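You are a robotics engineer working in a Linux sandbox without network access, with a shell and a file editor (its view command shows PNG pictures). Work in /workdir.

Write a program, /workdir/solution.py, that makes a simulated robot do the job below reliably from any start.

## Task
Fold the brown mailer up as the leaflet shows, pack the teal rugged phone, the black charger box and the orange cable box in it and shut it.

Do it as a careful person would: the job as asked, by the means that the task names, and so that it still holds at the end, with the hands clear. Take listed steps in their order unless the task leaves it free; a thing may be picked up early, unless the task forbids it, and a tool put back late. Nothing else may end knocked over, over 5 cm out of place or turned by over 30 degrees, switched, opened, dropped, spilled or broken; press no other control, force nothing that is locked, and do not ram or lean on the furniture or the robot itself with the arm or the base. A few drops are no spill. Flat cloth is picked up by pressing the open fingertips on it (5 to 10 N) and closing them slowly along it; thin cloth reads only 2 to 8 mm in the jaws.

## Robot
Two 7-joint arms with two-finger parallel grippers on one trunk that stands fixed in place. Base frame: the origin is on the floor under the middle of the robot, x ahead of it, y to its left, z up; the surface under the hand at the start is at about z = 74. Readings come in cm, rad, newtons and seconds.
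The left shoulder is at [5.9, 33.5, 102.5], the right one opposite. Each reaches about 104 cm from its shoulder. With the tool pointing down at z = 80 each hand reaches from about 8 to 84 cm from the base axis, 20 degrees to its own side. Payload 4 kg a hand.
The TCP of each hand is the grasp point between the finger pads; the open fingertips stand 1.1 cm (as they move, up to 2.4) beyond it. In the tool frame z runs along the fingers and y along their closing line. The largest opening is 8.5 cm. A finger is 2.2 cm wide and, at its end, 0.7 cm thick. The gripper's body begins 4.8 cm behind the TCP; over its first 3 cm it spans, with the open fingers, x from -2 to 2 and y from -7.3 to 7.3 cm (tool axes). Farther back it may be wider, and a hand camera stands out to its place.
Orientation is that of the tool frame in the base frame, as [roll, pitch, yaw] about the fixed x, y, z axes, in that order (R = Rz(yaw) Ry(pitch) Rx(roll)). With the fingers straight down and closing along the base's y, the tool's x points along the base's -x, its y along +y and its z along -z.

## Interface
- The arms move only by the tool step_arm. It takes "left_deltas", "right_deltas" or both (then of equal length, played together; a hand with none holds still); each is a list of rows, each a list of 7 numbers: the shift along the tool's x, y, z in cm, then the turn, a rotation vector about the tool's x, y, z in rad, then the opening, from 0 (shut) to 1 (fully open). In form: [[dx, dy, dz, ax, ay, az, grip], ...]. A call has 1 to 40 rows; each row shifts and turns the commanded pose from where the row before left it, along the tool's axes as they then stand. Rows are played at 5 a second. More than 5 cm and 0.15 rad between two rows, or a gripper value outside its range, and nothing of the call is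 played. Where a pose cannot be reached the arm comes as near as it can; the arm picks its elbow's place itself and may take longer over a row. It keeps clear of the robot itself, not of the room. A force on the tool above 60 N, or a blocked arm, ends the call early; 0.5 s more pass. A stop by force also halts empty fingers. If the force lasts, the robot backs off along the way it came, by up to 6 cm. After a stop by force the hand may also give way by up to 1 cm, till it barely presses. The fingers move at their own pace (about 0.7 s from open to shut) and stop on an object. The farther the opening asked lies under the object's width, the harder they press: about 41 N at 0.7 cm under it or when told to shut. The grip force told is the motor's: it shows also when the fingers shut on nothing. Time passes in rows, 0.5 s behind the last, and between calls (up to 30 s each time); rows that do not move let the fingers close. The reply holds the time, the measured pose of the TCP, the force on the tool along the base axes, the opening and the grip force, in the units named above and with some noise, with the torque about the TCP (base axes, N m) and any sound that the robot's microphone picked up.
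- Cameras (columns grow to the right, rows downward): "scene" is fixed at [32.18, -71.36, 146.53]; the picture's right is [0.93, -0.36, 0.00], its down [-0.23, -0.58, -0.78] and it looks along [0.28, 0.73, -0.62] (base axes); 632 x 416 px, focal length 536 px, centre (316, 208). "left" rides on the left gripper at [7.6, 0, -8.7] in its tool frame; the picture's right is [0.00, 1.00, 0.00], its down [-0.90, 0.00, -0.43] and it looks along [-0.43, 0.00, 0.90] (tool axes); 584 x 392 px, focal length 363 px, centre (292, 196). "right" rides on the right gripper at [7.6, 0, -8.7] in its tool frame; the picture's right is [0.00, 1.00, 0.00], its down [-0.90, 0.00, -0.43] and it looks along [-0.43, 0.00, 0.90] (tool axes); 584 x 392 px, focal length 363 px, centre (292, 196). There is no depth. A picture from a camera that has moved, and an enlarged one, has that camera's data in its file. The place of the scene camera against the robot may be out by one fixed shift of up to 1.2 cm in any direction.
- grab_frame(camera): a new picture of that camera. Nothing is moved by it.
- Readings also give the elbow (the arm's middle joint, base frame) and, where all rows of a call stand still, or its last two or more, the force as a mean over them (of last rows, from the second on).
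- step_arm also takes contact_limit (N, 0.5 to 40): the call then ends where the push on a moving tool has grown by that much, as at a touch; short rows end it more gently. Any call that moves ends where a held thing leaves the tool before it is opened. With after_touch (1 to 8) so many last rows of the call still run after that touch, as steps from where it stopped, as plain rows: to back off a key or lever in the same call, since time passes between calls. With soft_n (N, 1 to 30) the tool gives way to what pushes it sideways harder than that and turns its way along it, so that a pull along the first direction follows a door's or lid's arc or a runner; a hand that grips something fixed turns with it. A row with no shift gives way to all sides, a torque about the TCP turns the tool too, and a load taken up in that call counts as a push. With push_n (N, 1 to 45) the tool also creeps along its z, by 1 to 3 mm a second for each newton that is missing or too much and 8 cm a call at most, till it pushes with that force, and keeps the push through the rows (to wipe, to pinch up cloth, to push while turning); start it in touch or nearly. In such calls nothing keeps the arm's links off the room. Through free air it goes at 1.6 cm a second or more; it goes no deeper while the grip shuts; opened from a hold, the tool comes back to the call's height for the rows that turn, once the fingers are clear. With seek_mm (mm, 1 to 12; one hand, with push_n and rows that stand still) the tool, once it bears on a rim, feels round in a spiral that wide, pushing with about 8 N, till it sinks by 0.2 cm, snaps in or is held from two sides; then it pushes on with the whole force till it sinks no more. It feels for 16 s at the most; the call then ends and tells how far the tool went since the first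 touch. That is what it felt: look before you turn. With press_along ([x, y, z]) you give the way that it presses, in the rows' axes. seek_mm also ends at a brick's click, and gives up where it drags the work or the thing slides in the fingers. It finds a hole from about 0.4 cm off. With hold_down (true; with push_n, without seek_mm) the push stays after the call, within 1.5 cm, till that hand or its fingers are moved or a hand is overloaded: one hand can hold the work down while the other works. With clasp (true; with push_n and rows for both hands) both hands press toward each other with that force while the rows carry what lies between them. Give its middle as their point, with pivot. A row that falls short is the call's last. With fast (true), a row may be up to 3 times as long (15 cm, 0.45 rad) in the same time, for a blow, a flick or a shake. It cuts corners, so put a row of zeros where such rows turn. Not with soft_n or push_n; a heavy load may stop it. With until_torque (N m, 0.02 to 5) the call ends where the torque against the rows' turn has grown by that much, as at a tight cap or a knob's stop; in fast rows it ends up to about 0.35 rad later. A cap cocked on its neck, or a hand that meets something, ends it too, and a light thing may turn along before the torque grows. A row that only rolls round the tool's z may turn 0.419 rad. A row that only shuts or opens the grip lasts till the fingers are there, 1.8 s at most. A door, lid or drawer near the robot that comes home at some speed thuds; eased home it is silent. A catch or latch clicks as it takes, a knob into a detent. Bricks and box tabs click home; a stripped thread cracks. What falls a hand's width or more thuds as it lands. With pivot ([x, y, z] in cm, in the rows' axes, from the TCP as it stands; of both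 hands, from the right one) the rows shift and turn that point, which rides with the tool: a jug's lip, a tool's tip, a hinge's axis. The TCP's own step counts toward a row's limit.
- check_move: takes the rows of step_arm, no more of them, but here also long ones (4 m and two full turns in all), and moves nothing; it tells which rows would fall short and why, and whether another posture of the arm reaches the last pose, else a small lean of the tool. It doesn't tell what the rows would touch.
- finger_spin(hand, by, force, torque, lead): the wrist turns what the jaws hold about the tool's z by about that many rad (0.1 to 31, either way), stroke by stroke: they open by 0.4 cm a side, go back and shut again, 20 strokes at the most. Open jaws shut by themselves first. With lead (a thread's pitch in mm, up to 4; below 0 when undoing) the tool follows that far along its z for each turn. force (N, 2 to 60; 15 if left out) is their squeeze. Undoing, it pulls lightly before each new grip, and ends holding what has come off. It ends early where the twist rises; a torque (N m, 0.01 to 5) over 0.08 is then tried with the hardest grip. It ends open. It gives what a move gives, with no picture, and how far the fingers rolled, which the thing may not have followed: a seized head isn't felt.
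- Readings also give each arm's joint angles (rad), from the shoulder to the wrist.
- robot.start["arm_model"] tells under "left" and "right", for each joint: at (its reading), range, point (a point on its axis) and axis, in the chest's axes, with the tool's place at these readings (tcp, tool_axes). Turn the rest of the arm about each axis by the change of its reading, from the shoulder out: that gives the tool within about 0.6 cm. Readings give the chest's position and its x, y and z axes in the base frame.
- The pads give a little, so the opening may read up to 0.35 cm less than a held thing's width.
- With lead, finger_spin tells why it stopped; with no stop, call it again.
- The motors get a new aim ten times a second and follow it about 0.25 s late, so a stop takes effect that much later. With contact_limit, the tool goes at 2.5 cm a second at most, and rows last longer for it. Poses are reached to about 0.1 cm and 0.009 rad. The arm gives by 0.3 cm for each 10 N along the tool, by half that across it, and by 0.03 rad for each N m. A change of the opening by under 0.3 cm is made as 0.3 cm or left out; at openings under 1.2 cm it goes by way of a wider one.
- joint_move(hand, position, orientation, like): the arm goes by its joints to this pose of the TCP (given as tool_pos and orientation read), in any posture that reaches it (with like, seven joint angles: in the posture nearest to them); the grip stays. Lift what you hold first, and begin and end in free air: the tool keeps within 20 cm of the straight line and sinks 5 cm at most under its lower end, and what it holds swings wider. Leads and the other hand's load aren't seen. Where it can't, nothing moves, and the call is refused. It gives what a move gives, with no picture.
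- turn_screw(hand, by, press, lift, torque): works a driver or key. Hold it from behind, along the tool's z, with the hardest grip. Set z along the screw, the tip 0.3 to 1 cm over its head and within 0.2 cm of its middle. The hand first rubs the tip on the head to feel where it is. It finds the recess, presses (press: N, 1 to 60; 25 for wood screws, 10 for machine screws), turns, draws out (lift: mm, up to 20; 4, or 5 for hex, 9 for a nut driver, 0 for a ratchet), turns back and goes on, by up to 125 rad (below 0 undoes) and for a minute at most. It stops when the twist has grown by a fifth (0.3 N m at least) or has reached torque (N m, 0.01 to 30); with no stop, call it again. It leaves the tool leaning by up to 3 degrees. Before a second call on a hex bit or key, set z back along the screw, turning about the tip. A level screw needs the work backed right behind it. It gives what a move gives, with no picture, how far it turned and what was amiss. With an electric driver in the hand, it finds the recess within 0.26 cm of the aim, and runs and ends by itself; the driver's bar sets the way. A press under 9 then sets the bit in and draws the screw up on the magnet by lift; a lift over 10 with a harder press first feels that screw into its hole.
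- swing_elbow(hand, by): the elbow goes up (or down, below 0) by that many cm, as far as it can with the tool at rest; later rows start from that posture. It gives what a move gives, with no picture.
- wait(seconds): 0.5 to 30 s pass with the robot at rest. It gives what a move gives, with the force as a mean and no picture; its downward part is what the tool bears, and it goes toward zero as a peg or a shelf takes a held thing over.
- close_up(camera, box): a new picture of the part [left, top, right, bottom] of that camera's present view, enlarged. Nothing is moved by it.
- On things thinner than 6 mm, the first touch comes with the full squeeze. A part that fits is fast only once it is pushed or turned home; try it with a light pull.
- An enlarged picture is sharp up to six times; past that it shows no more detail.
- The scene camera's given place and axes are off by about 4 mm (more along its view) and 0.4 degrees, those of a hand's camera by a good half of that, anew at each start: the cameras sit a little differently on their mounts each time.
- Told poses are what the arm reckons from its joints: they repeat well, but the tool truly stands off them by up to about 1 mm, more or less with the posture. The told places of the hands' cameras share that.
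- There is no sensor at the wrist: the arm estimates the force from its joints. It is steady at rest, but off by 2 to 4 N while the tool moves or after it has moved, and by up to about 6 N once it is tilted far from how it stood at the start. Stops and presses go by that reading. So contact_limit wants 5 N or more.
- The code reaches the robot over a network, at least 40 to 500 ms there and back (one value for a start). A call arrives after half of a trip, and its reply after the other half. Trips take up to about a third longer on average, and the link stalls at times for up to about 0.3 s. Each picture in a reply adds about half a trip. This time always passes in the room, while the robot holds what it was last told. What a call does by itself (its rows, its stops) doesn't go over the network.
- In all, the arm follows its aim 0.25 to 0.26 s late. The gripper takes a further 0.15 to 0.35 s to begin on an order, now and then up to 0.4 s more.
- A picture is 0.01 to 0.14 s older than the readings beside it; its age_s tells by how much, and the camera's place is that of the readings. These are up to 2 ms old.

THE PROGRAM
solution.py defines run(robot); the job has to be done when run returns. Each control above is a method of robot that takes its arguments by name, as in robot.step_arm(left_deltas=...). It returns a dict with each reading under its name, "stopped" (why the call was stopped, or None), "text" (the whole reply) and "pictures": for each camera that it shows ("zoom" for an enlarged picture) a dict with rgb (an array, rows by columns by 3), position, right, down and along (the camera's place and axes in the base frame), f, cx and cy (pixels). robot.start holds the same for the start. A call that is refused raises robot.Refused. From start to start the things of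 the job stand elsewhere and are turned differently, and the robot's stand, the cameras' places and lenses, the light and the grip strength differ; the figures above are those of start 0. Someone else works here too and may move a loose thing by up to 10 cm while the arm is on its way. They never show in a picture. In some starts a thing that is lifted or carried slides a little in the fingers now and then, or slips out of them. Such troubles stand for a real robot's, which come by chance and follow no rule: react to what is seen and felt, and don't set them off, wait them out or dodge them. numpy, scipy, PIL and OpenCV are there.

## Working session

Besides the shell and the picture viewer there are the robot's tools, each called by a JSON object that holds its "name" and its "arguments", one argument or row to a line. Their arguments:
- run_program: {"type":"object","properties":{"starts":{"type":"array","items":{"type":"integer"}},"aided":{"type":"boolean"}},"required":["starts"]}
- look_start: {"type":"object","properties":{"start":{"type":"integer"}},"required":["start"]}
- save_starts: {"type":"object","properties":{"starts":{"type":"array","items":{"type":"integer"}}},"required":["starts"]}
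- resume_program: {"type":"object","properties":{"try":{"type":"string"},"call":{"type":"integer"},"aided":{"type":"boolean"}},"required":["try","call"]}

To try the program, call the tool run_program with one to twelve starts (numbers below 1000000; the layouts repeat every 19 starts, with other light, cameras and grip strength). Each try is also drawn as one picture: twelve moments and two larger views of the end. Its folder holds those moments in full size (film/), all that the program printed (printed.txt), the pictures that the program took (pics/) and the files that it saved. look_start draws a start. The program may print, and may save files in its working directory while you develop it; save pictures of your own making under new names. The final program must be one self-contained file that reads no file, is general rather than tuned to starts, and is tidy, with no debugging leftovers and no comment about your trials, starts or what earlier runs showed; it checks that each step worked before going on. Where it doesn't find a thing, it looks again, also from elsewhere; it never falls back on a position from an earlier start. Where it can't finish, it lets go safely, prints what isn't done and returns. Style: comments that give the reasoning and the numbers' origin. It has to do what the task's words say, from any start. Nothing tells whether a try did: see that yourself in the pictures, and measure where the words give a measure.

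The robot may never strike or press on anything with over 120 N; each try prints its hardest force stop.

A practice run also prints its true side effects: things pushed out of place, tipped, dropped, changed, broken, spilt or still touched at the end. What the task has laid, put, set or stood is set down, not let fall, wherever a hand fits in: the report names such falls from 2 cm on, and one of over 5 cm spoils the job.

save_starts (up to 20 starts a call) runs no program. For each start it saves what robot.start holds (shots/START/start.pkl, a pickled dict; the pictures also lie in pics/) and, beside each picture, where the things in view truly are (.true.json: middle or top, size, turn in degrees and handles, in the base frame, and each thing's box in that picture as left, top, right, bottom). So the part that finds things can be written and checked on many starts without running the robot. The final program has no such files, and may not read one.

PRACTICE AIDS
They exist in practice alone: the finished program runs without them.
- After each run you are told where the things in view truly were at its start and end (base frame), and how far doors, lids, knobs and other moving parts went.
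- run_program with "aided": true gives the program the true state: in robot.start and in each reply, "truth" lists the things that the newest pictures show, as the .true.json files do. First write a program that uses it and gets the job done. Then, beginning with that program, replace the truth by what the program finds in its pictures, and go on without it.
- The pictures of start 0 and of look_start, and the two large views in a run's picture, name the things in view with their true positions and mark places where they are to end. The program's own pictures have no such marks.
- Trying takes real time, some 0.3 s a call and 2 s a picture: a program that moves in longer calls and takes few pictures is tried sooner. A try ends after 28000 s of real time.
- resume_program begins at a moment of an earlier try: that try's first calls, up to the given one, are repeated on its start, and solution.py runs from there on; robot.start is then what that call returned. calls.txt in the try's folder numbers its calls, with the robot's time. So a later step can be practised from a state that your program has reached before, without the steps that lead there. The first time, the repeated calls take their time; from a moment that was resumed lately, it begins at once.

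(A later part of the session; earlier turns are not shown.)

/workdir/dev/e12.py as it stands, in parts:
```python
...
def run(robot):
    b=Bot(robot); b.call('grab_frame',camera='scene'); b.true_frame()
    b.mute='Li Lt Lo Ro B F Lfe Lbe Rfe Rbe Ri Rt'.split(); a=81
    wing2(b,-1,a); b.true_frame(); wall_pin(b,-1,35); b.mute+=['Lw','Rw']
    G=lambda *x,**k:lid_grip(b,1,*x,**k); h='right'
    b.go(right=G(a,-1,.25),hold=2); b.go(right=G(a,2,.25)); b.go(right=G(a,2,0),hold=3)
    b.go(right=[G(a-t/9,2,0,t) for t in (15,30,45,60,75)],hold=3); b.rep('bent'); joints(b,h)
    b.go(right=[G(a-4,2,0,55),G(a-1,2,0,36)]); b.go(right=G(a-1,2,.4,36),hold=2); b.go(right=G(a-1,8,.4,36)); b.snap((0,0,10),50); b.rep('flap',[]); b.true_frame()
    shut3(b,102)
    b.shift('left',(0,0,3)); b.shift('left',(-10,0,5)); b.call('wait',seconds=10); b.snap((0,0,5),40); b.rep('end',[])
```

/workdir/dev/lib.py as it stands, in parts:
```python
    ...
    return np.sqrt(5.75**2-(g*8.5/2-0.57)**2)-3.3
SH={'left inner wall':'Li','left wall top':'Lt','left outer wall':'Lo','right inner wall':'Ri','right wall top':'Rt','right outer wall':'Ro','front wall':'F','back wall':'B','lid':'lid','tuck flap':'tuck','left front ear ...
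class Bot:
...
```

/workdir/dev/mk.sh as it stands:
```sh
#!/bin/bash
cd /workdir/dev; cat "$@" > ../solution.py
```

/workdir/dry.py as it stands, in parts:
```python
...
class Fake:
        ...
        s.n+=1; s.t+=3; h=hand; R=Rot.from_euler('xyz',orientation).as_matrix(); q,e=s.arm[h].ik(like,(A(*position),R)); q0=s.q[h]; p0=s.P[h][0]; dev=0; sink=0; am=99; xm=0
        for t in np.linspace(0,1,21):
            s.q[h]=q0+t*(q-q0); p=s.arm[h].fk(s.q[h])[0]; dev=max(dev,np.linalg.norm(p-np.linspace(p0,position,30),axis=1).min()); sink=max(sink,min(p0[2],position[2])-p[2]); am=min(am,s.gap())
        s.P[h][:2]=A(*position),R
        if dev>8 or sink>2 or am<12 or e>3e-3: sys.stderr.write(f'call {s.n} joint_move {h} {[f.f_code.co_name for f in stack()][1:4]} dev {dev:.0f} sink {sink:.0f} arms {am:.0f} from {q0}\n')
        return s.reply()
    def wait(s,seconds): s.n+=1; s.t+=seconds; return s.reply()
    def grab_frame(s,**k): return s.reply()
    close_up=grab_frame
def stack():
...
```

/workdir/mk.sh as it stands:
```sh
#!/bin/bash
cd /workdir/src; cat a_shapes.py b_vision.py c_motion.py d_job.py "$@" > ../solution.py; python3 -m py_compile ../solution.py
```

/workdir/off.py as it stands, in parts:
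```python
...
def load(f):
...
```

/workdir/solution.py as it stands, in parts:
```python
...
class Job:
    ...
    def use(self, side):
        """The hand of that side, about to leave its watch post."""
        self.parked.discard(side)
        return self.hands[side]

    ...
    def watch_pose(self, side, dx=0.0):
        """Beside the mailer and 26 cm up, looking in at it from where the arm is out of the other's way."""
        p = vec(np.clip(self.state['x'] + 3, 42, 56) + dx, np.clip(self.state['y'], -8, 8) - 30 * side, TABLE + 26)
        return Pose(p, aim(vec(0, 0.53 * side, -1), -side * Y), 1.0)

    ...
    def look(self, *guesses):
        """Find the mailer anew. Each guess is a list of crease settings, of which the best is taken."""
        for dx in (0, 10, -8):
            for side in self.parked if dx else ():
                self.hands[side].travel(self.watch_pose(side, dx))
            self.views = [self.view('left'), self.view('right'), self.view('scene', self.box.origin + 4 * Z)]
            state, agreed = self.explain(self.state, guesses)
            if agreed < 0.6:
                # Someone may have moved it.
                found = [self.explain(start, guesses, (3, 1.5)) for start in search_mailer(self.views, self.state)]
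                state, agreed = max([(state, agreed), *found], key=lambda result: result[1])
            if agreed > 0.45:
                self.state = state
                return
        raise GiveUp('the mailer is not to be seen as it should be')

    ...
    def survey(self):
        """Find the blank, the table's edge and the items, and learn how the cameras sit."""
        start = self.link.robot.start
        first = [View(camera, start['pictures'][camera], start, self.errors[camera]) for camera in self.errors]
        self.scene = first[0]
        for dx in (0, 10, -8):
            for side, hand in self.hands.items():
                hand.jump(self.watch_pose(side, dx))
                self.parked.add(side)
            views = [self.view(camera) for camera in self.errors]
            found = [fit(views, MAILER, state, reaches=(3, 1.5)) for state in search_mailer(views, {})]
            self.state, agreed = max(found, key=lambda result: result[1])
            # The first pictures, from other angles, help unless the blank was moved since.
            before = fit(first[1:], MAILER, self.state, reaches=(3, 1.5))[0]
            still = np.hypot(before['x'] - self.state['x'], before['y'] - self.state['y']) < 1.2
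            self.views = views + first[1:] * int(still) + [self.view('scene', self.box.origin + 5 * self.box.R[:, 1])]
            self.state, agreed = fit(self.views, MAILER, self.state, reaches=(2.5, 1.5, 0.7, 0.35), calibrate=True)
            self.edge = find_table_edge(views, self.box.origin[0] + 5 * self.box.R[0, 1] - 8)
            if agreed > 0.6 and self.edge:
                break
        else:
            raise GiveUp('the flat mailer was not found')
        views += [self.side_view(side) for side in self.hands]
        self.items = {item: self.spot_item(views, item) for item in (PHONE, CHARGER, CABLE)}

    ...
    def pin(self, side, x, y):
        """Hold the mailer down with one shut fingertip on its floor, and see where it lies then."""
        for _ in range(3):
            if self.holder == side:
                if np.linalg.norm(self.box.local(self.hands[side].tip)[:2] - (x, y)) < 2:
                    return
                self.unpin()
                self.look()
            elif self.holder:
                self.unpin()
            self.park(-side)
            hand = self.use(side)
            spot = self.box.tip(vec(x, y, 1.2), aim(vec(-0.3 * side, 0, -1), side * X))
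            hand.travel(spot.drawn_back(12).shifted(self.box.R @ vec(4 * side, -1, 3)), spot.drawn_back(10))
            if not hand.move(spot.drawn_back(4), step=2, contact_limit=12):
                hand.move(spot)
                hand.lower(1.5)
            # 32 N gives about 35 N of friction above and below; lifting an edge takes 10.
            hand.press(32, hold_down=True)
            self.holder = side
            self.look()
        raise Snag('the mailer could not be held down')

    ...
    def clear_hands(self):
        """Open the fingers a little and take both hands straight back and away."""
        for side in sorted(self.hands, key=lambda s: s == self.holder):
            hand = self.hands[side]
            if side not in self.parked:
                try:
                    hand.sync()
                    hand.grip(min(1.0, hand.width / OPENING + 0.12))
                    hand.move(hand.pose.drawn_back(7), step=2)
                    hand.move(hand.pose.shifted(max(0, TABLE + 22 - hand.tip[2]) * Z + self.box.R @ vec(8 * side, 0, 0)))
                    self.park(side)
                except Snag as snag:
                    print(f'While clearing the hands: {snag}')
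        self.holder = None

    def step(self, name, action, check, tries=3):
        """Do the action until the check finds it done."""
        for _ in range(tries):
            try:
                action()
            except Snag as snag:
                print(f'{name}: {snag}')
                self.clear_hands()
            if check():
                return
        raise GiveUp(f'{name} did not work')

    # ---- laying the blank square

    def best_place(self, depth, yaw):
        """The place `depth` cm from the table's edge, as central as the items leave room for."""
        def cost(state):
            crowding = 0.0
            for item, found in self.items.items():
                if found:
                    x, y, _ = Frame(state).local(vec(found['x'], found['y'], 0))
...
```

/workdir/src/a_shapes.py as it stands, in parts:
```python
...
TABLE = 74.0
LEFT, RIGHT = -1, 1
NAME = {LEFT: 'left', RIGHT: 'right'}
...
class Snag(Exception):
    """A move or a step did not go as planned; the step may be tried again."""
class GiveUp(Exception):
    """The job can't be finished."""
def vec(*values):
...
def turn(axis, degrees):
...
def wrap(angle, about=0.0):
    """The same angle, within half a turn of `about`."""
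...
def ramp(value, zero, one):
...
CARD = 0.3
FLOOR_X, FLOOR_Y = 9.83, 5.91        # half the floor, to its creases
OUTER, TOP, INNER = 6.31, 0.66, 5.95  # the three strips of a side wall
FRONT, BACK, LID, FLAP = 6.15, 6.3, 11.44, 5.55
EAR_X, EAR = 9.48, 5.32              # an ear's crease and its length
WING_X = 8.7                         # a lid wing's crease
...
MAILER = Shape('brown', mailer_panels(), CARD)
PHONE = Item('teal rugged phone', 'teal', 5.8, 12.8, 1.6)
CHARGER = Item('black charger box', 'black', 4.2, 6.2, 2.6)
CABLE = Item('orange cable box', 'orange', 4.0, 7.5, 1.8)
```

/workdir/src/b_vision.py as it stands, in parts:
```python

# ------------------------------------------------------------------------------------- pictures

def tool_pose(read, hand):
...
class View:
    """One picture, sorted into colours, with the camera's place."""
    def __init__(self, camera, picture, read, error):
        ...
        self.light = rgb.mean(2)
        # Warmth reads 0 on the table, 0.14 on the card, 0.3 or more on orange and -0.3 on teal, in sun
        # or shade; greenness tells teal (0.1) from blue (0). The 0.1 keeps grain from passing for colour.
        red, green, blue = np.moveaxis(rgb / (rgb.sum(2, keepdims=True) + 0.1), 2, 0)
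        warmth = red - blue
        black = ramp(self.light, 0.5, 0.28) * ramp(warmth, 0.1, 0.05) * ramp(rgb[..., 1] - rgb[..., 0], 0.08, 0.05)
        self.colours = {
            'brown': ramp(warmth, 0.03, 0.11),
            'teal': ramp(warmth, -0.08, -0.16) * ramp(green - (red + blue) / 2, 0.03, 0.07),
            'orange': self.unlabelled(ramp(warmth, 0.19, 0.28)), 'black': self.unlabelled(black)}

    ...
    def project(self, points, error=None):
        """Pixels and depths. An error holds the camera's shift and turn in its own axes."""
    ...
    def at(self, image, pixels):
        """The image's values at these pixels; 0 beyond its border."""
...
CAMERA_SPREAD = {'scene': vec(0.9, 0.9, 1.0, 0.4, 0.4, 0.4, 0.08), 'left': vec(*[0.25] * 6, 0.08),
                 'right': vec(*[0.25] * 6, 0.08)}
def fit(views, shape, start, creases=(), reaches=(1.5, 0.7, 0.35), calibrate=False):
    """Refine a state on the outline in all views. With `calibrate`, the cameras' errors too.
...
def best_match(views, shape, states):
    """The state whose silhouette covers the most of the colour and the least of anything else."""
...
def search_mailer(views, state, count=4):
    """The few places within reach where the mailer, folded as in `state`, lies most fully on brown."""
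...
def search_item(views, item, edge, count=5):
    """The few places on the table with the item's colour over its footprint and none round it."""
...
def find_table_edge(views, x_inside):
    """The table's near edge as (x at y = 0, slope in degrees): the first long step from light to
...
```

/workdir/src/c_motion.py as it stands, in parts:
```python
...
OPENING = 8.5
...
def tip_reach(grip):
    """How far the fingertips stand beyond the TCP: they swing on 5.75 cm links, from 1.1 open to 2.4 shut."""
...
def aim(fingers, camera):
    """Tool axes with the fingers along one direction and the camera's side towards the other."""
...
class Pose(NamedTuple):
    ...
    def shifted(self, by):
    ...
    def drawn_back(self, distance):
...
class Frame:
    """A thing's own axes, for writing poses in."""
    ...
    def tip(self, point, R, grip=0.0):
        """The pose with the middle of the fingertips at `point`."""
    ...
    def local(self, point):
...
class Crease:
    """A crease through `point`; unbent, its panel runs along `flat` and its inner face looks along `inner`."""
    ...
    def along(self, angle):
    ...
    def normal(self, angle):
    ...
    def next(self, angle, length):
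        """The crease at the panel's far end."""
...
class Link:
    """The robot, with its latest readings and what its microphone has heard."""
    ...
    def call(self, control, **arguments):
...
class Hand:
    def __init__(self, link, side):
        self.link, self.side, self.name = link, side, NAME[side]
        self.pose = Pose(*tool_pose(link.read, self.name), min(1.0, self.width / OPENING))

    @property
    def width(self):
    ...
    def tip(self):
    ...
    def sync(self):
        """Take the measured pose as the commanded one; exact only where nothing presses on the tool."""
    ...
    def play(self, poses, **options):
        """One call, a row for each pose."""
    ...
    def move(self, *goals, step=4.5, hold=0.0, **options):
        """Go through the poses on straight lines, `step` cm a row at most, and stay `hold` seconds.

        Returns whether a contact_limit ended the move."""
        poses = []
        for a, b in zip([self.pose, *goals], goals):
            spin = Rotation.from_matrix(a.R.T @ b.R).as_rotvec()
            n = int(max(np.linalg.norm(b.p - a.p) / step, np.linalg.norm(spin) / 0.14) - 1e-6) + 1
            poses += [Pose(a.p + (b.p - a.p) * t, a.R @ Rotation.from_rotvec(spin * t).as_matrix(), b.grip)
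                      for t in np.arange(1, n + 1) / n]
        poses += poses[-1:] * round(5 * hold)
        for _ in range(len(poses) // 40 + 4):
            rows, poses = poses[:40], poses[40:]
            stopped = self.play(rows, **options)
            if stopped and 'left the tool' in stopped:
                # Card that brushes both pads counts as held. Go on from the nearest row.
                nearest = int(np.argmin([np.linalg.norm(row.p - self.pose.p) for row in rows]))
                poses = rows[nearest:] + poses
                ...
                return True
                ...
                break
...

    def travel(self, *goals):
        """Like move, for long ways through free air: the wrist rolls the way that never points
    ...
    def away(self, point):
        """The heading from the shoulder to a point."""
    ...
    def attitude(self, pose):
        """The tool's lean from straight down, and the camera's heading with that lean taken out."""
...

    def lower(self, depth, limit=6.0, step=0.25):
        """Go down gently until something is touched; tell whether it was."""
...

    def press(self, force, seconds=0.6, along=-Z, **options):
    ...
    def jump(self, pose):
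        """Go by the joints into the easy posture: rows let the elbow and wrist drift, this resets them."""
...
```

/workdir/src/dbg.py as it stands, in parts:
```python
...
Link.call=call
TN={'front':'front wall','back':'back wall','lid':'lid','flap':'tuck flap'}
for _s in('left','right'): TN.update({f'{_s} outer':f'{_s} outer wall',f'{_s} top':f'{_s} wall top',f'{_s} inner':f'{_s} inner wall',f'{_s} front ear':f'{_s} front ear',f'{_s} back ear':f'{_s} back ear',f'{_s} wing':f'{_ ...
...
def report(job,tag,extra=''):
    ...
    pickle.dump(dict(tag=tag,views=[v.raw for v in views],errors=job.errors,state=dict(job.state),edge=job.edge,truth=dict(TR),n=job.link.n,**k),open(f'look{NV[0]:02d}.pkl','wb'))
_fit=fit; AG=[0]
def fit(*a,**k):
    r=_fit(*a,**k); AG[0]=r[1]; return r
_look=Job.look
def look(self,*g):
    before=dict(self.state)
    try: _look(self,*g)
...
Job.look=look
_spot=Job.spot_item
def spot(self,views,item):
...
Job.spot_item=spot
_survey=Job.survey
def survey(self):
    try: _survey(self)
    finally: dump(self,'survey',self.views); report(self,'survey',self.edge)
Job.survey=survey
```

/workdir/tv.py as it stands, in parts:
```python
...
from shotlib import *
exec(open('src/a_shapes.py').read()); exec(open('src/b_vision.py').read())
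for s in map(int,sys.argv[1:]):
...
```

```bash
cd /workdir; python3 - <<'E'
p='src/b_vision.py'; s=open(p).read()
s=s.replace("ramp(green - (red + blue) / 2, 0.03, 0.07)","ramp(green - (red + blue) / 2, 0.015, 0.05)")
open(p,'w').write(s)

p='src/c_motion.py'; s=open(p).read()
s=s.replace("""        self.pose = Pose(*tool_pose(link.read, self.name), min(1.0, self.width / OPENING))
""","""        self.pose = Pose(*tool_pose(link.read, self.name), min(1.0, self.width / OPENING))
        self.load = None  # the item it carries
""")
s=s.replace("""            if stopped and 'left the tool' in stopped:
""","""            if self.load and self.width < self.load.width - 0.5:
                item, self.load = self.load, None
                raise Snag(f'the {item.name} slipped out')
            if stopped and 'left the tool' in stopped:
""")
s=s.replace("""    def lower(self, depth""","""    def pinch(self):
        \"\"\"Shut the fingers on one layer of card.\"\"\"
        self.grip(0.0)
        if not 0.15 < self.width < 0.7:
            raise Snag(f'the {self.name} hand did not get hold of the card')

    def lower(self, depth""")
open(p,'w').write(s)
E
cat > src/d_job.py <<'E'


# ------------------------------------------------------------------------------- the work bench

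def choices(name, *angles):
    return [{name: angle} for angle in angles]


class Bench:
    """What is known of the things on the table, and the skills that all steps share."""

    def __init__(self, robot):
        self.link = Link(robot)
        self.hands = {s: Hand(self.link, s) for s in NAME}
        self.errors = {camera: np.zeros(7) for camera in CAMERA_SPREAD}
        self.state = {'x': 48.0, 'y': 0.0, 'yaw': -90.0}  # the middle of the reach, until the mailer is found
        self.scene, self.views, self.edge, self.items = None, [], None, {}
        self.holder = None    # the side of the hand that presses the mailer down
        self.parked = set()   # the sides whose hands are at their watch posts

    @property
    def box(self):
        return Frame(self.state)

    def angle(self, crease):
        return self.state.get(crease, 0.0)

    def use(self, side):
        """The hand of that side, about to leave its watch post."""
        self.parked.discard(side)
        return self.hands[side]

    # ---- looking

    def view(self, camera):
        return View(camera, self.link.call('grab_frame', camera=camera)['pictures'][camera],
                    self.link.read, self.errors[camera])

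    def close_view(self, point, span=70):
        """A close-up of the scene camera, `span` cm wide round a point."""
        (u, v), depth = self.scene.project(point)
        width, height = self.scene.size
        zoom = min(1.0, span * self.scene.f / depth / width)
        w, h = width * zoom / 2, height * zoom / 2
        u, v = np.clip(u, w, width - w), np.clip(v, h, height - h)
        reply = self.link.call('close_up', camera='scene', box=[int(u - w), int(v - h), int(u + w), int(v + h)])
        return View('scene', reply['pictures']['zoom'], self.link.read, self.errors['scene'])

    def watch_pose(self, side, dx=0.0):
        """Beside the mailer and 26 cm up, looking in at it from where the arm is out of the other's way."""
        p = vec(np.clip(self.state['x'], 40, 56) + dx, np.clip(self.state['y'], -10, 10) - 30 * side, TABLE + 26)
        return Pose(p, aim(vec(0, 0.53 * side, -1), -side * Y), 1.0)

    def park(self, side):
        if side not in self.parked:
            hand = self.hands[side]
            hand.jump(self.watch_pose(side))
            if hand.pose.grip < 1:
                hand.grip(1.0, hold=0)
            self.parked.add(side)

    def look(self, *guesses):
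        """Find the mailer anew. Each guess is a list of crease settings, of which the best is taken."""
        for dx in (0, 10, -8):
            for side in self.parked if dx else ():
                self.hands[side].travel(self.watch_pose(side, dx))
            self.views = [self.view('left'), self.view('right'), self.close_view(self.box.origin + 4 * Z)]
            state, agreed = self.explain(self.state, guesses)
            if agreed < 0.6:
                # Someone may have moved it.
                found = [self.explain(start, guesses, (3, 1.5)) for start in search_mailer(self.views, self.state)]
                state, agreed = max([(state, agreed), *found], key=lambda result: result[1])
            if agreed > 0.45:
                self.state = state
                return
        raise GiveUp('the mailer is not to be seen as it should be')

    def explain(self, state, guesses, reaches=(1.5,)):
        state = fit(self.views, MAILER, state, reaches=reaches)[0]
        for guess in guesses:
            state = best_match(self.views, MAILER, [{**state, **setting} for setting in guess])
        # A panel that stands up leans a little more or less with every touch; a flat one stays flat.
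        loose = [name for name in state if name not in ('x', 'y', 'yaw') and state[name] != 0]
        return fit(self.views, MAILER, state, loose)

    def survey(self):
        """Find the blank, the table's edge and the items, and learn how the cameras sit."""
        start = self.link.robot.start
        first = [View(camera, start['pictures'][camera], start, self.errors[camera]) for camera in self.errors]
        self.scene = first[0]
        for dx in (3, 13, -6):
            for side, hand in self.hands.items():
                hand.jump(self.watch_pose(side, dx))
            views = [self.view(camera) for camera in self.errors]
            found = [fit(views, MAILER, state, reaches=(3, 1.5)) for state in search_mailer(views, {})]
            self.state, agreed = max(found, key=lambda result: result[1])
            # The first pictures, from other angles, help unless the blank was moved since.
            before = fit(first, MAILER, self.state, reaches=(3, 1.5))[0]
            still = np.hypot(before['x'] - self.state['x'], before['y'] - self.state['y']) < 1.2
            self.views = views + (first if still else [])
            self.state, agreed = fit(self.views, MAILER, self.state, reaches=(2.5, 1.5, 0.7, 0.35), calibrate=True)
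            self.edge = find_table_edge(views, self.box.origin[0] + 5 * self.box.R[0, 1] - 8)
            if agreed > 0.6 and self.edge:
                break
        else:
            raise GiveUp('the flat mailer was not found')
        views += [self.side_view(side) for side in self.hands]
        for item in (PHONE, CHARGER, CABLE):
            self.items[item] = self.spot_item(views, item)
        for side in self.hands:
            self.park(side)

    def side_view(self, side, dx=0.0, dy=0.0):
        """A picture of the table beside the mailer from 40 cm above, with the fingers shut to hide little."""
        hand = self.use(side)
        p = vec(self.edge[0] + 26 + dx, -(38 + dy) * side, TABLE + 32)
        hand.travel(Pose(p, aim(vec(0, -0.15 * side, -1), -side * Y), 0.0))
        return self.view(hand.name)

    def spot_item(self, views, item):
        """Where the item lies, or None. The phone's screen is not taken for the black box."""
        others = [Frame(found).origin for other, found in self.items.items() if found and other is PHONE is not item]
        found = [fit(views, item, {**start, 'yaw': start['yaw'] + k})
                 for start in search_item(views, item, self.edge[0]) for k in (0, 60, 120)
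                 if all(np.linalg.norm(Frame(start).origin - other) > 4 for other in others)]
        state, agreed = max(found, key=lambda result: result[1])
        return state if agreed > 0.6 else None

    # ---- holding the mailer down

    def pin(self, side, x, y):
        """Hold the mailer down with one shut fingertip on its floor, and see where it lies then."""
        def in_place():
            return np.linalg.norm(self.box.local(self.hands[side].tip)[:2] - (x, y)) < 1.5

        if self.holder == side and in_place():
            return
        self.unpin()
        hand = self.use(side)
        spot = self.box.tip(vec(x, y, 1.2), aim(vec(-0.3 * side, 0, -1), side * X))
        hand.travel(spot.drawn_back(14).shifted(self.box.R @ vec(10 * side, -2, 3)), spot.drawn_back(10))
        hand.move(spot)
        hand.lower(1.5)
        # 32 N gives about 35 N of friction above and below; lifting an edge takes 10.
        hand.press(32, hold_down=True)
        self.holder = side
        self.look()
        if not in_place():
            raise Snag('the mailer was not where the finger came down')

    def unpin(self):
        if self.holder:
            hand, self.holder = self.hands[self.holder], None
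            hand.move(hand.pose.drawn_back(11), hand.pose.drawn_back(15).shifted(self.box.R @ vec(12 * hand.side, -2, 2)))
            self.park(hand.side)

    def clear_hands(self):
        """Open the fingers a little and take both hands straight back and away."""
        for side in sorted(self.hands, key=lambda s: s == self.holder):
            hand = self.hands[side]
            if side not in self.parked:
                try:
                    hand.sync()
                    hand.grip(min(1.0, hand.width / OPENING + 0.12))
                    hand.move(hand.pose.drawn_back(7), step=2)
                    hand.move(hand.pose.shifted(max(0, TABLE + 22 - hand.tip[2]) * Z + self.box.R @ vec(8 * side, 0, 0)))
                    self.park(side)
                except Snag as snag:
                    print(f'While clearing the hands: {snag}')
        self.holder = None

    def step(self, name, action, check, tries=3):
        """Do the action until the check finds it done."""
        for _ in range(tries):
            try:
                action()
            except Snag as snag:
                print(f'{name}: {snag}')
                self.clear_hands()
            if check():
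                return
        raise GiveUp(f'{name} did not work')

    # ---- laying the blank square

    def best_place(self, depth):
        """The square place `depth` cm from the table's edge, as central as the items leave room for."""
        def cost(state):
            crowding = 0.0
            for item, found in self.items.items():
                if found:
                    x, y, _ = Frame(state).local(Frame(found).origin)
                    # The side flaps and the finger that lifts them; the ears, the lid and its wings.
                    gap = min(max(abs(x) - 25.5, abs(y) - 8), max(abs(x) - 16, abs(y - 8) - 21))
                    crowding += max(0, item.length / 2 + 1.5 - gap)
            return abs(state['y']) + 5 * crowding

        edge, slope = self.edge
        return min(({'x': edge + depth - y * np.tan(np.radians(slope)), 'y': y, 'yaw': slope - 90}
                    for y in np.arange(-12, 12.1, 1.0)), key=cost)

    def slide_to(self, goal):
        """Press both fingertips on a side flap's outermost strip and slide the mailer.

        The pads grip twice as well as the table, which on so small a panel is enough to turn it."""
        self.unpin()
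        angle = wrap(goal['yaw'] - self.state['yaw'])
        # It turns about the middle of the blank, 6 cm behind that of the floor, to sweep the least room.
        start, end = (Frame(state).origin + 6 * Frame(state).R[:, 1] for state in (self.state, goal))
        states = []
        for t in np.linspace(0, 1, min(40, int(max(abs(angle) / 3.5, np.linalg.norm(end - start) / 1.2)) + 3)):
            yaw = self.state['yaw'] + t * angle
            x, y, _ = start + t * (end - start) - 6 * turn(Z, yaw)[:, 1]
            states.append({'x': x, 'y': y, 'yaw': yaw})

        def path(side, height=0.0):
            return [Frame(state).tip(vec(19.8 * side, 0, height), aim(-Z, side * camera * X), 0.9) for state in states]

        def strain(side):
            """How far the way leads from an easy reach of 50 cm."""
            return max(abs(np.linalg.norm(pose.p[:2] - (5.9, -33.5 * side)) - 50) for pose in path(side))

        camera = 1
        side = min(self.hands, key=strain)
        hand = self.use(side)
        # The camera must not pass the shoulder's direction while the wrist rolls.
        if max(abs(hand.attitude(pose)[1] - hand.away(pose.p)) for pose in path(side)) > 150:
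            camera = -1
        hand.travel(path(side, 12)[0])
        hand.move(path(side, 1.2)[0])
        hand.lower(1.5)
        hand.press(10)
        offset = (hand.pose.p - path(side)[0].p)[2]
        hand.play(path(side, offset), push_n=10)
        self.state.update(goal)
        hand.move(hand.pose.shifted(14 * Z))
        self.park(side)

    def square_up(self, depth, leeway):
        def there():
            return (abs(self.state['x'] - goal['x']) < leeway and abs(self.state['y'] - goal['y']) < 4
                    and abs(wrap(self.state['yaw'] - goal['yaw'])) < 5)

        def check():
            self.look()
            return there()

        goal = self.best_place(depth)
        if not there():
            self.step('laying the blank square', lambda: self.slide_to(goal), check, 4)


# -------------------------------------------------------------------------------------- the job

WALL_TOP = CARD + OUTER  # the height of a finished side wall
LID_HINGE = Crease((0, FLOOR_Y + 0.04, CARD / 2 + BACK), Y)  # its angles count from the level, like the back wall's


def ear_crease(side, wall_angle, radius=3.0):
    """A back ear's crease, `radius` cm up the back wall."""
    wall = Crease((EAR_X * side, FLOOR_Y, CARD / 2), Y)
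    return Crease(wall.at(wall_angle, radius, 0), side * X, wall.normal(wall_angle)), wall.along(wall_angle)


class Job(Bench):
    """The leaflet's steps. A crease keeps about 0.6 of a bend beyond 12 degrees, and 0.65 if the bend
    is held for some seconds; so each is bent to about 150 degrees to stay at a right angle."""

    def lift_edge(self, hand, crease, length, camera):
        """Raise a flat panel: a pad on the table presses 1 cm into its free edge and lifts it by friction.

        It falls back to 18 degrees, which lets a finger in under it. Returns the tool's axes."""
        R = aim(-Z - 0.12 * crease.flat, camera)

        def pad(angle, radius, height):
            return self.box.pad(crease.point * (1, 1, 0) + radius * crease.along(angle) + height * Z, R, 0.6, crease.flat)

        hand.travel(pad(0, length + 0.8, 9))
        hand.move(pad(0, length + 0.7, 0.6))
        hand.lower(1.2, limit=5, step=0.2)
        table = 0.6 + (hand.pose.p - pad(0, length, 0.6).p)[2]
        hand.move(pad(0, length - 1, table - 0.12), step=0.6)
        hand.move(*[pad(a, length - 1, table + 0.6 * np.sin(np.radians(a))) for a in (3, 6, 10, 15, 21, 28, 35, 42)])
        return R

    # ---- front and back walls

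    def lay_flat_blank(self):
        # The finger that lifts the front wall needs table 14 cm before the floor's middle; any more
        # margin would be taken from the room behind the lid.
        self.square_up(15.7, 1.4)

    def fold_front_wall(self):
        self.lay_flat_blank()
        self.pin(LEFT, -1, 3)
        hand, box = self.use(RIGHT), self.box
        R = self.lift_edge(hand, Crease((3.5, -FLOOR_Y, CARD / 2), -Y), FRONT, -X)
        # Leaning right keeps this hand clear of the holder while the wall passes over the floor.
        wall, leant = Crease((7, -FLOOR_Y, CARD / 2), -Y), aim(vec(-0.32, 0.12, -1), -X)

        def push(angle):
            return box.pad(wall.at(angle, 5.8) + leant[:, 2] if angle <= 90 else wall.at(angle, 4.8), leant, 0.6, -Y)

        hand.move(box.pad(vec(3.5, -12.8, 3.4), R, 0.6, -Y), box.pad(vec(7, -12.8, 0.7), leant, 0.6, -Y),
                  *map(push, (14, 22, 30, 42, 56, 72, 90, 105, 120, 132, 140, P['front'])), hold=P['front_s'])
        hand.move(*map(push, (135, 120, 100, 90)),
                  *[box.pad(point, leant, 0.6, -Y) for point in (vec(7, -7.2, 5), vec(8, -7.2, 9), vec(20, -7, 16))])
        self.state['front'] = 85
        self.park(RIGHT)

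    def front_wall_stands(self):
        self.look(choices('front', 0, 18, 35, 50, 65, 80, 90))
        return self.angle('front') > 70

    def fold_back_wall(self):
        """The back wall has no free edge, so it is turned by its right ear, lid and all."""
        self.lay_flat_blank()
        self.pin(LEFT, -1, 3)
        hand, box = self.use(RIGHT), self.box
        flat = Crease((EAR_X, 8.6, CARD / 2), X)
        R = self.lift_edge(hand, flat, EAR, Y)

        def axes(wall_angle, ear_angle):
            ear, up = ear_crease(RIGHT, wall_angle)
            return aim(-ear.along(ear_angle) - 0.58 * up, up)

        def hold(wall_angle, ear_angle, grip=0.0, depth=2.8, radius=3.0):
            ear = ear_crease(RIGHT, wall_angle, radius)[0]
            return box.tip(ear.at(ear_angle, depth, 0), axes(wall_angle, ear_angle), grip)

        leant, ear = axes(0, 75), ear_crease(RIGHT, 0)[0]
        hand.move(box.pad(vec(15.6, 8.6, 3), R, 0.5, X), box.pad(vec(15.3, 8.3, 1), leant, 0.5, X),
                  *[box.pad(flat.at(angle, 5) + leant[:, 2], leant, 0.5, X) for angle in (22, 30, 42, 56, 70)],
                  box.pad(ear.at(75, 3.8), leant, 0.3, X), box.pad(ear.at(75, 2.8), leant, 0.2, X))
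        hand.move(hold(0, 75), hold=0.4)
        hand.pinch()
        self.unpin()
        # The ear is straightened on the way, which keeps the hand off the table and the lid.
        hand.move(*[hold(*angles) for angles in ((10, 70), (20, 62), (30, 54), (45, 42), (60, 30), (75, 18), (90, 8),
                                                 (105, -2), (120, -10), (135, -16), P['back'])], hold=P['back_s'])
        hand.move(hold(130, -14), hold(115, -6), hold(100, 0), hold(85, 5))
        hand.grip(0.4, hold=0.4)
        hand.move(hold(85, 5, 0.4, depth=8, radius=6), hold(85, 5, 0.4, depth=12, radius=12))
        self.state.update({'back': 85, 'lid': -5, 'right back ear': 5})
        self.park(RIGHT)

    def back_wall_stands(self):
        self.look(choices('back', 0, 20, 40, 55, 70, 80, 90))
        return self.angle('back') > 70

    # ---- ears and side walls

    def fold_ears(self, side):
        # With the lid up, the mailer can go to 47 cm from the robot, where the wrists have the most room.
        if not self.holder:
            self.square_up(np.clip(47 - self.edge[0], 14, 26), 3)
        self.pin(-side, -3 * side, -1)
        hand, box = self.use(side), self.box
        # At the back the hand leans out from under the lid's wing.
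        for f, name, fingers in ((1, 'back', vec(-0.65 * side, 0.35, -1)), (-1, 'front', vec(-0.15 * side, 0, -1))):
            R, ear = aim(fingers, side * X), Crease((EAR_X * side, FLOOR_Y * f, 3.4), side * X, -f * Y)

            def push(angle):
                # Past a right angle the wall gives way outward, by about 1.2 cm at the end.
                point = ear.at(angle, 4) + f * Y * max(0, angle - 100) / 50
                # The corner of the shut fingers touches, not their middle.
                return box.tip(point - R[:, :2] @ ((1.1, 0.75) * np.clip(4 * ear.normal(angle) @ R[:, :2], -1, 1)), R)

            hand.travel(box.tip(vec(19 * side, 6 * f, 9), R))
            hand.move(box.tip(vec(17 * side, 9.5 * f, 3.4), R), *map(push, (-35, *range(0, 141, 20), 152, 160)), hold=2)
            hand.move(*map(push, (145, 125, 112)), push(112).drawn_back(6))
            self.state[f'{NAME[side]} {name} ear'] = 90
        if side == LEFT:
            self.erect_walls(hand)
        hand.move(box.tip(vec(22 * side, 0, 16), box.R.T @ hand.pose.R))
        self.park(side)

    def erect_walls(self, hand):
        """Creasing the ears leaves the front and back walls leaning out; push them upright."""
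        box, s = self.box, hand.side
        front, back = aim(vec(-0.15 * s, 0, -1), s * X), aim(vec(-0.7 * s, -0.1, -1), s * X)
        way = [(front, 7, -11, 9), (front, 7, -10.5, 4.5), (front, 7, -6.6, 4.5), (front, 7, -9, 5), (front, 12, -9, 10),
               (back, 19, 0, 13), (back, 18, 15, 13), (back, 12, 15, 13), (back, 12, 8, 13), (back, 12, 5.5, 13),
               (back, 12, 8.5, 13), (back, 19, 8.5, 13)]
        hand.move(*[box.tip(vec(x * s, y, z), R) for R, x, y, z in way])

    def ears_are_in(self, side):
        ears = [f'{NAME[side]} {wall} ear' for wall in ('front', 'back')]
        self.look(choices('front', 65, 75, 85), choices('back', 65, 75, 85), *[choices(ear, 0, 45, 90) for ear in ears])
        return all(self.angle(ear) > 60 for ear in ears)

    def fold_side_wall(self, side):
        self.pin(-side, -3.5 * side, -1)
        hand, box, out = self.use(side), self.box, side * X
        wall = Crease((FLOOR_X * side, 0, CARD / 2), out)
        R = self.lift_edge(hand, wall.next(0, OUTER + TOP / 2), INNER + TOP / 2, -Y)

        def push(outer, inner, overlap=0.9):
            """A pad behind the flap's end, with its outer strip and the two others bent by these angles."""
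            return box.pad(wall.next(outer, OUTER + TOP / 2).at(inner, INNER) + overlap * R[:, 2], R, 0.6, out)

        # First only stand the flap up, so that it stays in the air, and see that no ear is in its way.
        hand.move(box.pad(vec(23.6 * side, 0, 3), R, 0.6, out), box.pad(vec(23.6 * side, 0, 0.15), R, 0.6, out),
                  push(0, 10), push(0, 20), push(3, 32), push(12, 36), push(25, 36), push(40, 34), push(55, 30, 1.2),
                  push(70, 25, 1.5), push(86, 20, 1.5), push(70, 15, 1.5), push(55, 5, 1.5),
                  box.pad(vec(21 * side, 0, 9), R, 0.6, out), box.pad(vec(22 * side, 0, 13), R, 0.6, out))
        # Then the inner finger rolls its end over and down, while the outer one brings the wall upright.
        R = aim(vec(0, 0.08, -1), -Y)
        way = [(22, 13), (21.5, 7.5), (19, 7.5), (17, 9), (14, 10.5), (10.8, 11), (9.3, 10.7), (7.7, 9.8), (6.5, 8.4),
               (6, 6.9), (6.1, 5.5), (6.3, 4.2), (6.4, 3), (6.4, 1.8), (6.4, 0.7)]
        hand.move(*[box.pad(vec(x * side, -0.3, z), R, 0.73, -out) for x, z in way])
        for grip in (0.5, 0.35, 0.25, 0.17, 0, 0.3):
            hand.move(box.tip(vec(9.5 * side, -0.3, 0.7), R, grip), hold=0.4)
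        hand.move(box.tip(vec(9.5 * side, -0.3, 12), R, 0.3))
        # A push on the wall's top snaps its two tabs into the floor's slots.
        hand.move(box.tip(vec(9.45 * side, -0.5, 12), R), box.tip(vec(9.45 * side, -0.5, WALL_TOP + 1), R))
        hand.lower(1.6)
        for force in (12, 20, 30):
            if 'click' not in self.link.heard:
                hand.press(force)
        hand.move(box.tip(vec(9.45 * side, -0.5, 10), R), box.tip(vec(22 * side, -5, 16), R))
        self.state.update(self.side_wall(side, 90, 90, 90))
        self.park(side)

    @staticmethod
    def side_wall(side, *angles):
        return {f'{NAME[side]} {strip}': angle for strip, angle in zip(('outer', 'top', 'inner'), angles)}

    def side_wall_is_locked(self, side):
        self.look([self.side_wall(side, *angles) for angles in ((0, 0, 0), (0, 9, 9), (45, 10, 10), (50, 50, 50), (90, 90, 90))])
        return 'click' in self.link.heard and self.angle(f'{NAME[side]} outer') > 80

    # ---- packing

    def find(self, item):
        """Look for the item with the hand on the side where it was last seen, then from elsewhere."""
        last = self.items.get(item)
        near = LEFT if last and last['y'] > self.state['y'] else RIGHT
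        for side, dx, dy in ((near, 0, 0), (-near, 0, 0), (near, 12, -8), (near, -10, 8), (-near, 12, -8), (-near, -10, 8)):
            self.views = [self.side_view(side, dx, dy), self.view('scene')]
            self.items[item] = self.spot_item(self.views, item)
            if self.items[item]:
                self.park(-self.side_of(item))
                return
            self.park(side)
        raise GiveUp(f'the {item.name} was not found')

    def side_of(self, item):
        return LEFT if self.items[item]['y'] > self.state['y'] else RIGHT

    def pick(self, item):
        """Take the item across its width, at its middle. Returns the hand and how far up its fingertips hold it."""
        self.find(item)
        hand = self.use(self.side_of(item))
        height = max(item.height - 1.1, 0.8)
        narrow, wide = item.width / OPENING, min(1.0, (item.width + 2.5) / OPENING)

        def grasp(above, grip):
            place = Frame(self.items[item])
            way = np.sign(place.R[:, 1] @ turn(Z, hand.away(place.origin)) @ X)
            return place.tip((height + above) * Z, aim(-Z, way * Y), narrow)._replace(grip=grip)

        hand.travel(grasp(13, wide))
        self.views = [self.view(hand.name)]
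        self.items[item], agreed = fit(self.views, item, self.items[item], reaches=(2.5, 1.5, 0.7, 0.35))
        if agreed < 0.55:
            raise Snag(f'the {item.name} is no longer where it was')
        hand.travel(grasp(4, wide))
        if hand.move(grasp(0, wide), step=0.5, contact_limit=10):
            raise Snag(f'a finger came down on the {item.name}')
        hand.grip((item.width - 1) / OPENING, hold=0.8)
        if abs(hand.width - item.width) > 0.4:
            raise Snag(f'the {item.name} is not in the fingers')
        hand.load = item
        hand.move(hand.pose.shifted(8.5 * Z))
        return hand, height

    def pack(self, item, x, floor, across):
        """Lay the item at x on a surface `floor` cm high, lengthwise or across the box."""
        hand, height = self.pick(item)
        box, s = self.box, hand.side
        R = aim(-Z, -Y if across else s * X)

        def carry(x, y, z):
            return box.tip(vec(x, y, z + height), R, item.width / OPENING)._replace(grip=hand.pose.grip)

        # It comes in from the front, since the lid's wings still stand out at the back.
        hand.travel(carry(23 * s, -5, 8.5), carry(x, -4, 8.5))
        hand.move(carry(x, -1.3, 7), carry(x, 0.2, 3.5), carry(x, 0.2, floor + 0.8))
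        hand.lower(1.4, step=0.2)
        hand.load = None
        hand.move(hand.pose.shifted(0.1 * Z)._replace(grip=(item.width + 0.6) / OPENING), hold=0.8)
        hand.move(hand.pose.shifted(5 * Z), step=2)
        hand.move(*[hand.pose.shifted(box.R @ way) for way in (vec(0, -1.5, 3), vec(0, -5.5, 5), vec(22 * s, -5.5, 8))])
        self.park(s)
        (self.items[item],) = [{'x': p[0], 'y': p[1], 'z': floor, 'yaw': self.state['yaw'] + (0 if across else 90)}
                               for p in [box.origin + box.R @ vec(x, 0.2, 0)]]

    def is_packed(self, item):
        self.look()
        return True

    # ---- the lid

    def lid_grip(self, side, lid, flap, radius, grip):
        """The tool from above on the flap's middle, `radius` cm from its crease."""
        crease = LID_HINGE.next(lid, LID)
        R = aim(-crease.along(flap) - P['be'] * side * X, side * X)
        return self.box.tip(crease.at(flap, radius, 0) + 1.5 * side * X, R, grip)

    @property
    def lid_angle(self):
        return self.angle('back') + self.angle('lid')

    def take_lid(self, side, radius):
        hand = self.use(side)
        above = self.lid_grip(side, self.lid_angle, self.angle('flap'), 8, 0.7)
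        hand.travel(above.shifted(self.box.R @ vec(16 * side, -2, 2)), above)
        hand.move(self.lid_grip(side, self.lid_angle, self.angle('flap'), radius, 0.7))
        hand.pinch()
        return hand

    def leave_lid(self, hand):
        hand.grip(0.4, hold=0.4)
        hand.move(hand.pose.drawn_back(9), hand.pose.drawn_back(9).shifted(self.box.R @ vec(16 * hand.side, -2, 1)))
        self.park(hand.side)

    def fold_wing(self, side):
        """The other hand holds the lid by its flap: the packed box would slide at 1 N."""
        holder, hand, box, lid = self.take_lid(-side, -1), self.use(side), self.box, self.lid_angle
        wing = Crease(LID_HINGE.at(lid, 6.5, 0) + WING_X * side * X, side * X, LID_HINGE.normal(lid))
        R = aim(vec(-side, 0.1, -0.7), side * X)

        def push(angle):
            return box.tip(wing.at(angle, 4, CARD / 2 + 0.75 * abs(wing.normal(angle) @ R[:, 1])), R)

        hand.travel(box.tip(wing.at(-25, 12) + 4 * Z, R))
        hand.move(*map(push, (-35, 0, 20, 40, 60, 80, 100, 120, 135, 148, P['wing'])), hold=4)
        hand.move(*map(push, (148, 135, 115, 95)), push(95).shifted(box.R @ vec(14 * side, 0, 7)))
        self.state[f'{NAME[side]} wing'] = 90
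        self.park(side)
        self.leave_lid(holder)

    def wing_is_in(self, side):
        self.look(choices(f'{NAME[side]} wing', 0, 30, 55, 75, 90))
        return self.angle(f'{NAME[side]} wing') > 80

    def pin_wall(self):
        """Hold the packed box down by the top of its left wall, leaning out of the lid's way."""
        hand, R = self.use(LEFT), aim(vec(0.55, 0, -1), -X)

        def corner(x, z):
            return self.box.tip(vec(-x, -1, z) + 1.1 * R[:, 0], R)

        hand.travel(corner(18, 14))
        hand.move(corner(10, 9), corner(9.45, WALL_TOP + 0.8))
        if not hand.lower(1.5):
            raise Snag('the wall was not under the finger')
        hand.press(35, hold_down=True)
        self.holder = LEFT

    def bend_flap(self):
        """Bend the flap to 75 degrees, of which it keeps 36. The lid leans back meanwhile, to keep it unbent."""
        if not self.holder:
            self.pin_wall()
        hand, lid = self.take_lid(RIGHT, 2), self.lid_angle
        hand.move(*[self.lid_grip(RIGHT, lid - flap / 9, flap, 2, 0) for flap in (15, 30, 45, 60, 75)], hold=0.6)
        hand.move(self.lid_grip(RIGHT, lid - 4, 55, 2, 0), self.lid_grip(RIGHT, lid - 1, 36, 2, 0))
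        self.state['flap'] = 36
        self.leave_lid(hand)

    def flap_is_bent(self):
        self.look(choices('flap', 0, 18, 36, 50))
        return self.angle('flap') > 25

    def shut_lid(self):
        """One finger of the open hand bends the flap in while it brings the lid down; the other ends the job."""
        if not self.holder:
            self.pin_wall()
        hand, box = self.use(RIGHT), self.box
        hinge, grip = Crease(LID_HINGE.point - 1.5 * X, Y), 0.85
        lid, flap = self.lid_angle, self.angle('flap')

        def axes(slope=0.0):
            return aim(vec(-0.2, slope, -1), X)

        def on_flap(lid, flap):
            return hinge.next(lid, LID).at(flap, 3.6)

        def lead(angle):
            """Until the flap is level it is the finger's outer side that touches it."""
            bend = flap + (45 - flap) * (angle - lid) / (148 - lid)
            return box.pad(on_flap(angle, bend) + 0.75 * ramp(angle + bend, 185, 165) * Y, axes(), grip, -Y)

        def straddle(lid, flap, gap=0.0):
            """The front pad on the flap and the rear fingertip `gap` cm over the lid."""
            front, span = on_flap(lid, flap), grip * OPENING + 0.7
            offset = front - hinge.at(lid, 0, CARD / 2 + gap)
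            across = offset @ hinge.normal(lid)
            line = -across * hinge.normal(lid) - np.sqrt(span ** 2 - across ** 2) * hinge.along(lid)
            return box.pad(front, axes(line[2] / line[1]), grip, -Y)

        hand.travel(lead(lid).shifted(box.R @ vec(14, 2, 6)), lead(lid).shifted(box.R @ vec(1, 2, 5)))
        hand.move(lead(lid).shifted(box.R @ vec(0, 1.5, 0)), *map(lead, np.linspace(lid + 7, 148, 8)), step=2.5)
        # At 32 degrees over the box the flap's edge swings in clear of the front wall.
        hand.move(*[box.pad(on_flap(148, bend), axes(), grip, -Y) for bend in (60, 75, 90, 100)],
                  straddle(149, 112, 0.2), straddle(155, 111), straddle(160, 108), step=0.7)
        R = box.R.T @ hand.pose.R
        rear = box.local(hand.pose.p) + R[:, 2] * tip_reach(grip) + R[:, 1] * np.sign(R[1, 1]) * grip * OPENING / 2
        hand.move(box.pad(rear, R, 1.0, Y), hold=0.4)
        hand.move(*[box.pad(hinge.at(angle, radius), R, 1.0, Y) for angle, radius in ((165, 4.8), (172, 5.6), (177, 6.5), (180, 7))],
                  step=0.5)
        hand.move(hand.pose.shifted(Z), step=0.3)
        hand.move(hand.pose.shifted(4 * Z), step=1)
        # Press it home at its front edge, long enough for its crease to set.
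        hand.move(box.tip(vec(0, -4, 12), axes()))
        hand.lower(7, limit=10, step=0.5)
        hand.press(15, seconds=7)
        self.lid_height = hand.tip[2] - TABLE
        hand.move(hand.pose.shifted(3 * Z), step=0.4)
        hand.move(hand.pose.shifted(box.R @ vec(16, 0, 8)))
        self.state.update(lid=90, flap=90)
        self.park(RIGHT)
        self.unpin()

    def lid_is_shut(self):
        self.look(choices('lid', 0, 30, 50, 65, 80, 90))
        return self.angle('lid') > 85

    def fold_side(self, side):
        self.link.heard = ''
        self.step(f'folding the {NAME[side]} wall', lambda: self.fold_side_wall(side), lambda: self.side_wall_is_locked(side), 1)

    def stages(self):
        yield 'find the things', self.survey
        yield 'front wall', lambda: self.step('folding the front wall', self.fold_front_wall, self.front_wall_stands)
        yield 'back wall', lambda: (self.step('folding the back wall', self.fold_back_wall, self.back_wall_stands))
        for s in (RIGHT, LEFT):
            yield 'ears', lambda: self.step('folding the ears', lambda: self.fold_ears(s), lambda: self.ears_are_in(s), 1)
        for s in (LEFT, RIGHT):
            yield 'side', lambda: self.fold_side(s)
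        yield 'unpin', self.unpin
        for item, *place in ((PHONE, 0, CARD, False), (CHARGER, -3.2, CARD + PHONE.height, True), (CABLE, 3.2, CARD + PHONE.height, True)):
            yield 'pack', lambda: self.step(f'packing the {item.name}', lambda: self.pack(item, *place), lambda: self.is_packed(item))
        for s in (RIGHT, LEFT):
            yield 'wing', lambda: self.step('folding a wing', lambda: self.fold_wing(s), lambda: self.wing_is_in(s), 2)
        yield 'flap', lambda: self.step('bending the flap', self.bend_flap, self.flap_is_bent, 1)
        yield 'shut', lambda: self.step('shutting the lid', self.shut_lid, self.lid_is_shut, 1)


P = dict(front=148, front_s=6, back=(147, -22), back_s=6, be=0.25, wing=160)
E
cat > src/x1.py <<'E'
def run(robot):
    job=Job(robot)
    for name,stage in job.stages():
        stage()
        if name==STOP: break
STOP='x'
E
sed -i 's/Job\.look/Bench.look/g; s/Job\.spot_item/Bench.spot_item/g; s/Job\.survey/Bench.survey/g' src/dbg.py
python3 - <<'E'
p='/workdir/src/dbg.py'; s=open(p).read()
a=s.index('_fit=fit'); b=s.index('_look=Bench')
s=s[:a]+'''_ex=Bench.explain; AG=[0]
def ex(*a,**k):
    r=_ex(*a,**k); AG[0]=max(AG[0],r[1]); return r
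Bench.explain=ex
'''+s[b:]
s=s.replace("before=dict(self.state)","before=dict(self.state); AG[0]=0")
s=s.replace("report(self,'survey',self.edge)","report(self,'survey',self.edge and np.round(self.edge,1))")
open(p,'w').write(s)
E
./mk.sh x1.py dbg.py; cat dev/kin.py
```

```text
class Arm:
    def __init__(s,start,h):
        m=start['arm_model'][h]; C=A(*start['chest axes']).T; c=A(*start['chest position'])
        s.q0=A(*m['at']); s.lo,s.hi=A(*m['range']).T
        s.pt=A(*m['point'])@C.T+c; s.ax=A(*m['axis'])@C.T; s.ax/=np.linalg.norm(s.ax,axis=1)[:,None]
        s.p=C@A(*m['tcp'])+c; s.R=Rot.from_matrix(C@A(*m['tool_axes']).T).as_matrix(); s.side=1 if h=='left' else -1
    def fk(s,q):
        turns=Rot.from_rotvec(s.ax*(q-s.q0)[:,None]).as_matrix(); R=np.eye(3); t=np.zeros(3); pts=[]; axs=[]
        for T,p,a in zip(turns,s.pt,s.ax):
            pts.append(R@p+t); axs.append(R@a); t=t+R@(p-T@p); R=R@T
        return R@s.p+t,R@s.R,A(*pts),A(*axs)
    def ik(s,q,pose,pull=None,n=30):
        q=A(*q)
        for i in range(n):
            p,R,pts,axs=s.fk(q); e=np.r_[(pose[0]-p)/30,Rot.from_matrix(pose[1]@R.T).as_rotvec()]
            if np.linalg.norm(e)<1e-3 and (pull is None or i>n-8): break
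            J=np.vstack([np.cross(axs,p-pts).T/30,axs.T]); Ji=J.T@np.linalg.inv(J@J.T+1e-3*np.eye(6)); d=Ji@e
            if pull is not None and i<n-8: d+=(np.eye(7)-Ji@J)@((pull-q)*A(1,1,1,1,1,1,0))*.5
            q=np.clip(q+d*min(1,.4/max(1e-9,abs(d).max())),s.lo,s.hi)
        return q,np.linalg.norm(e)
```

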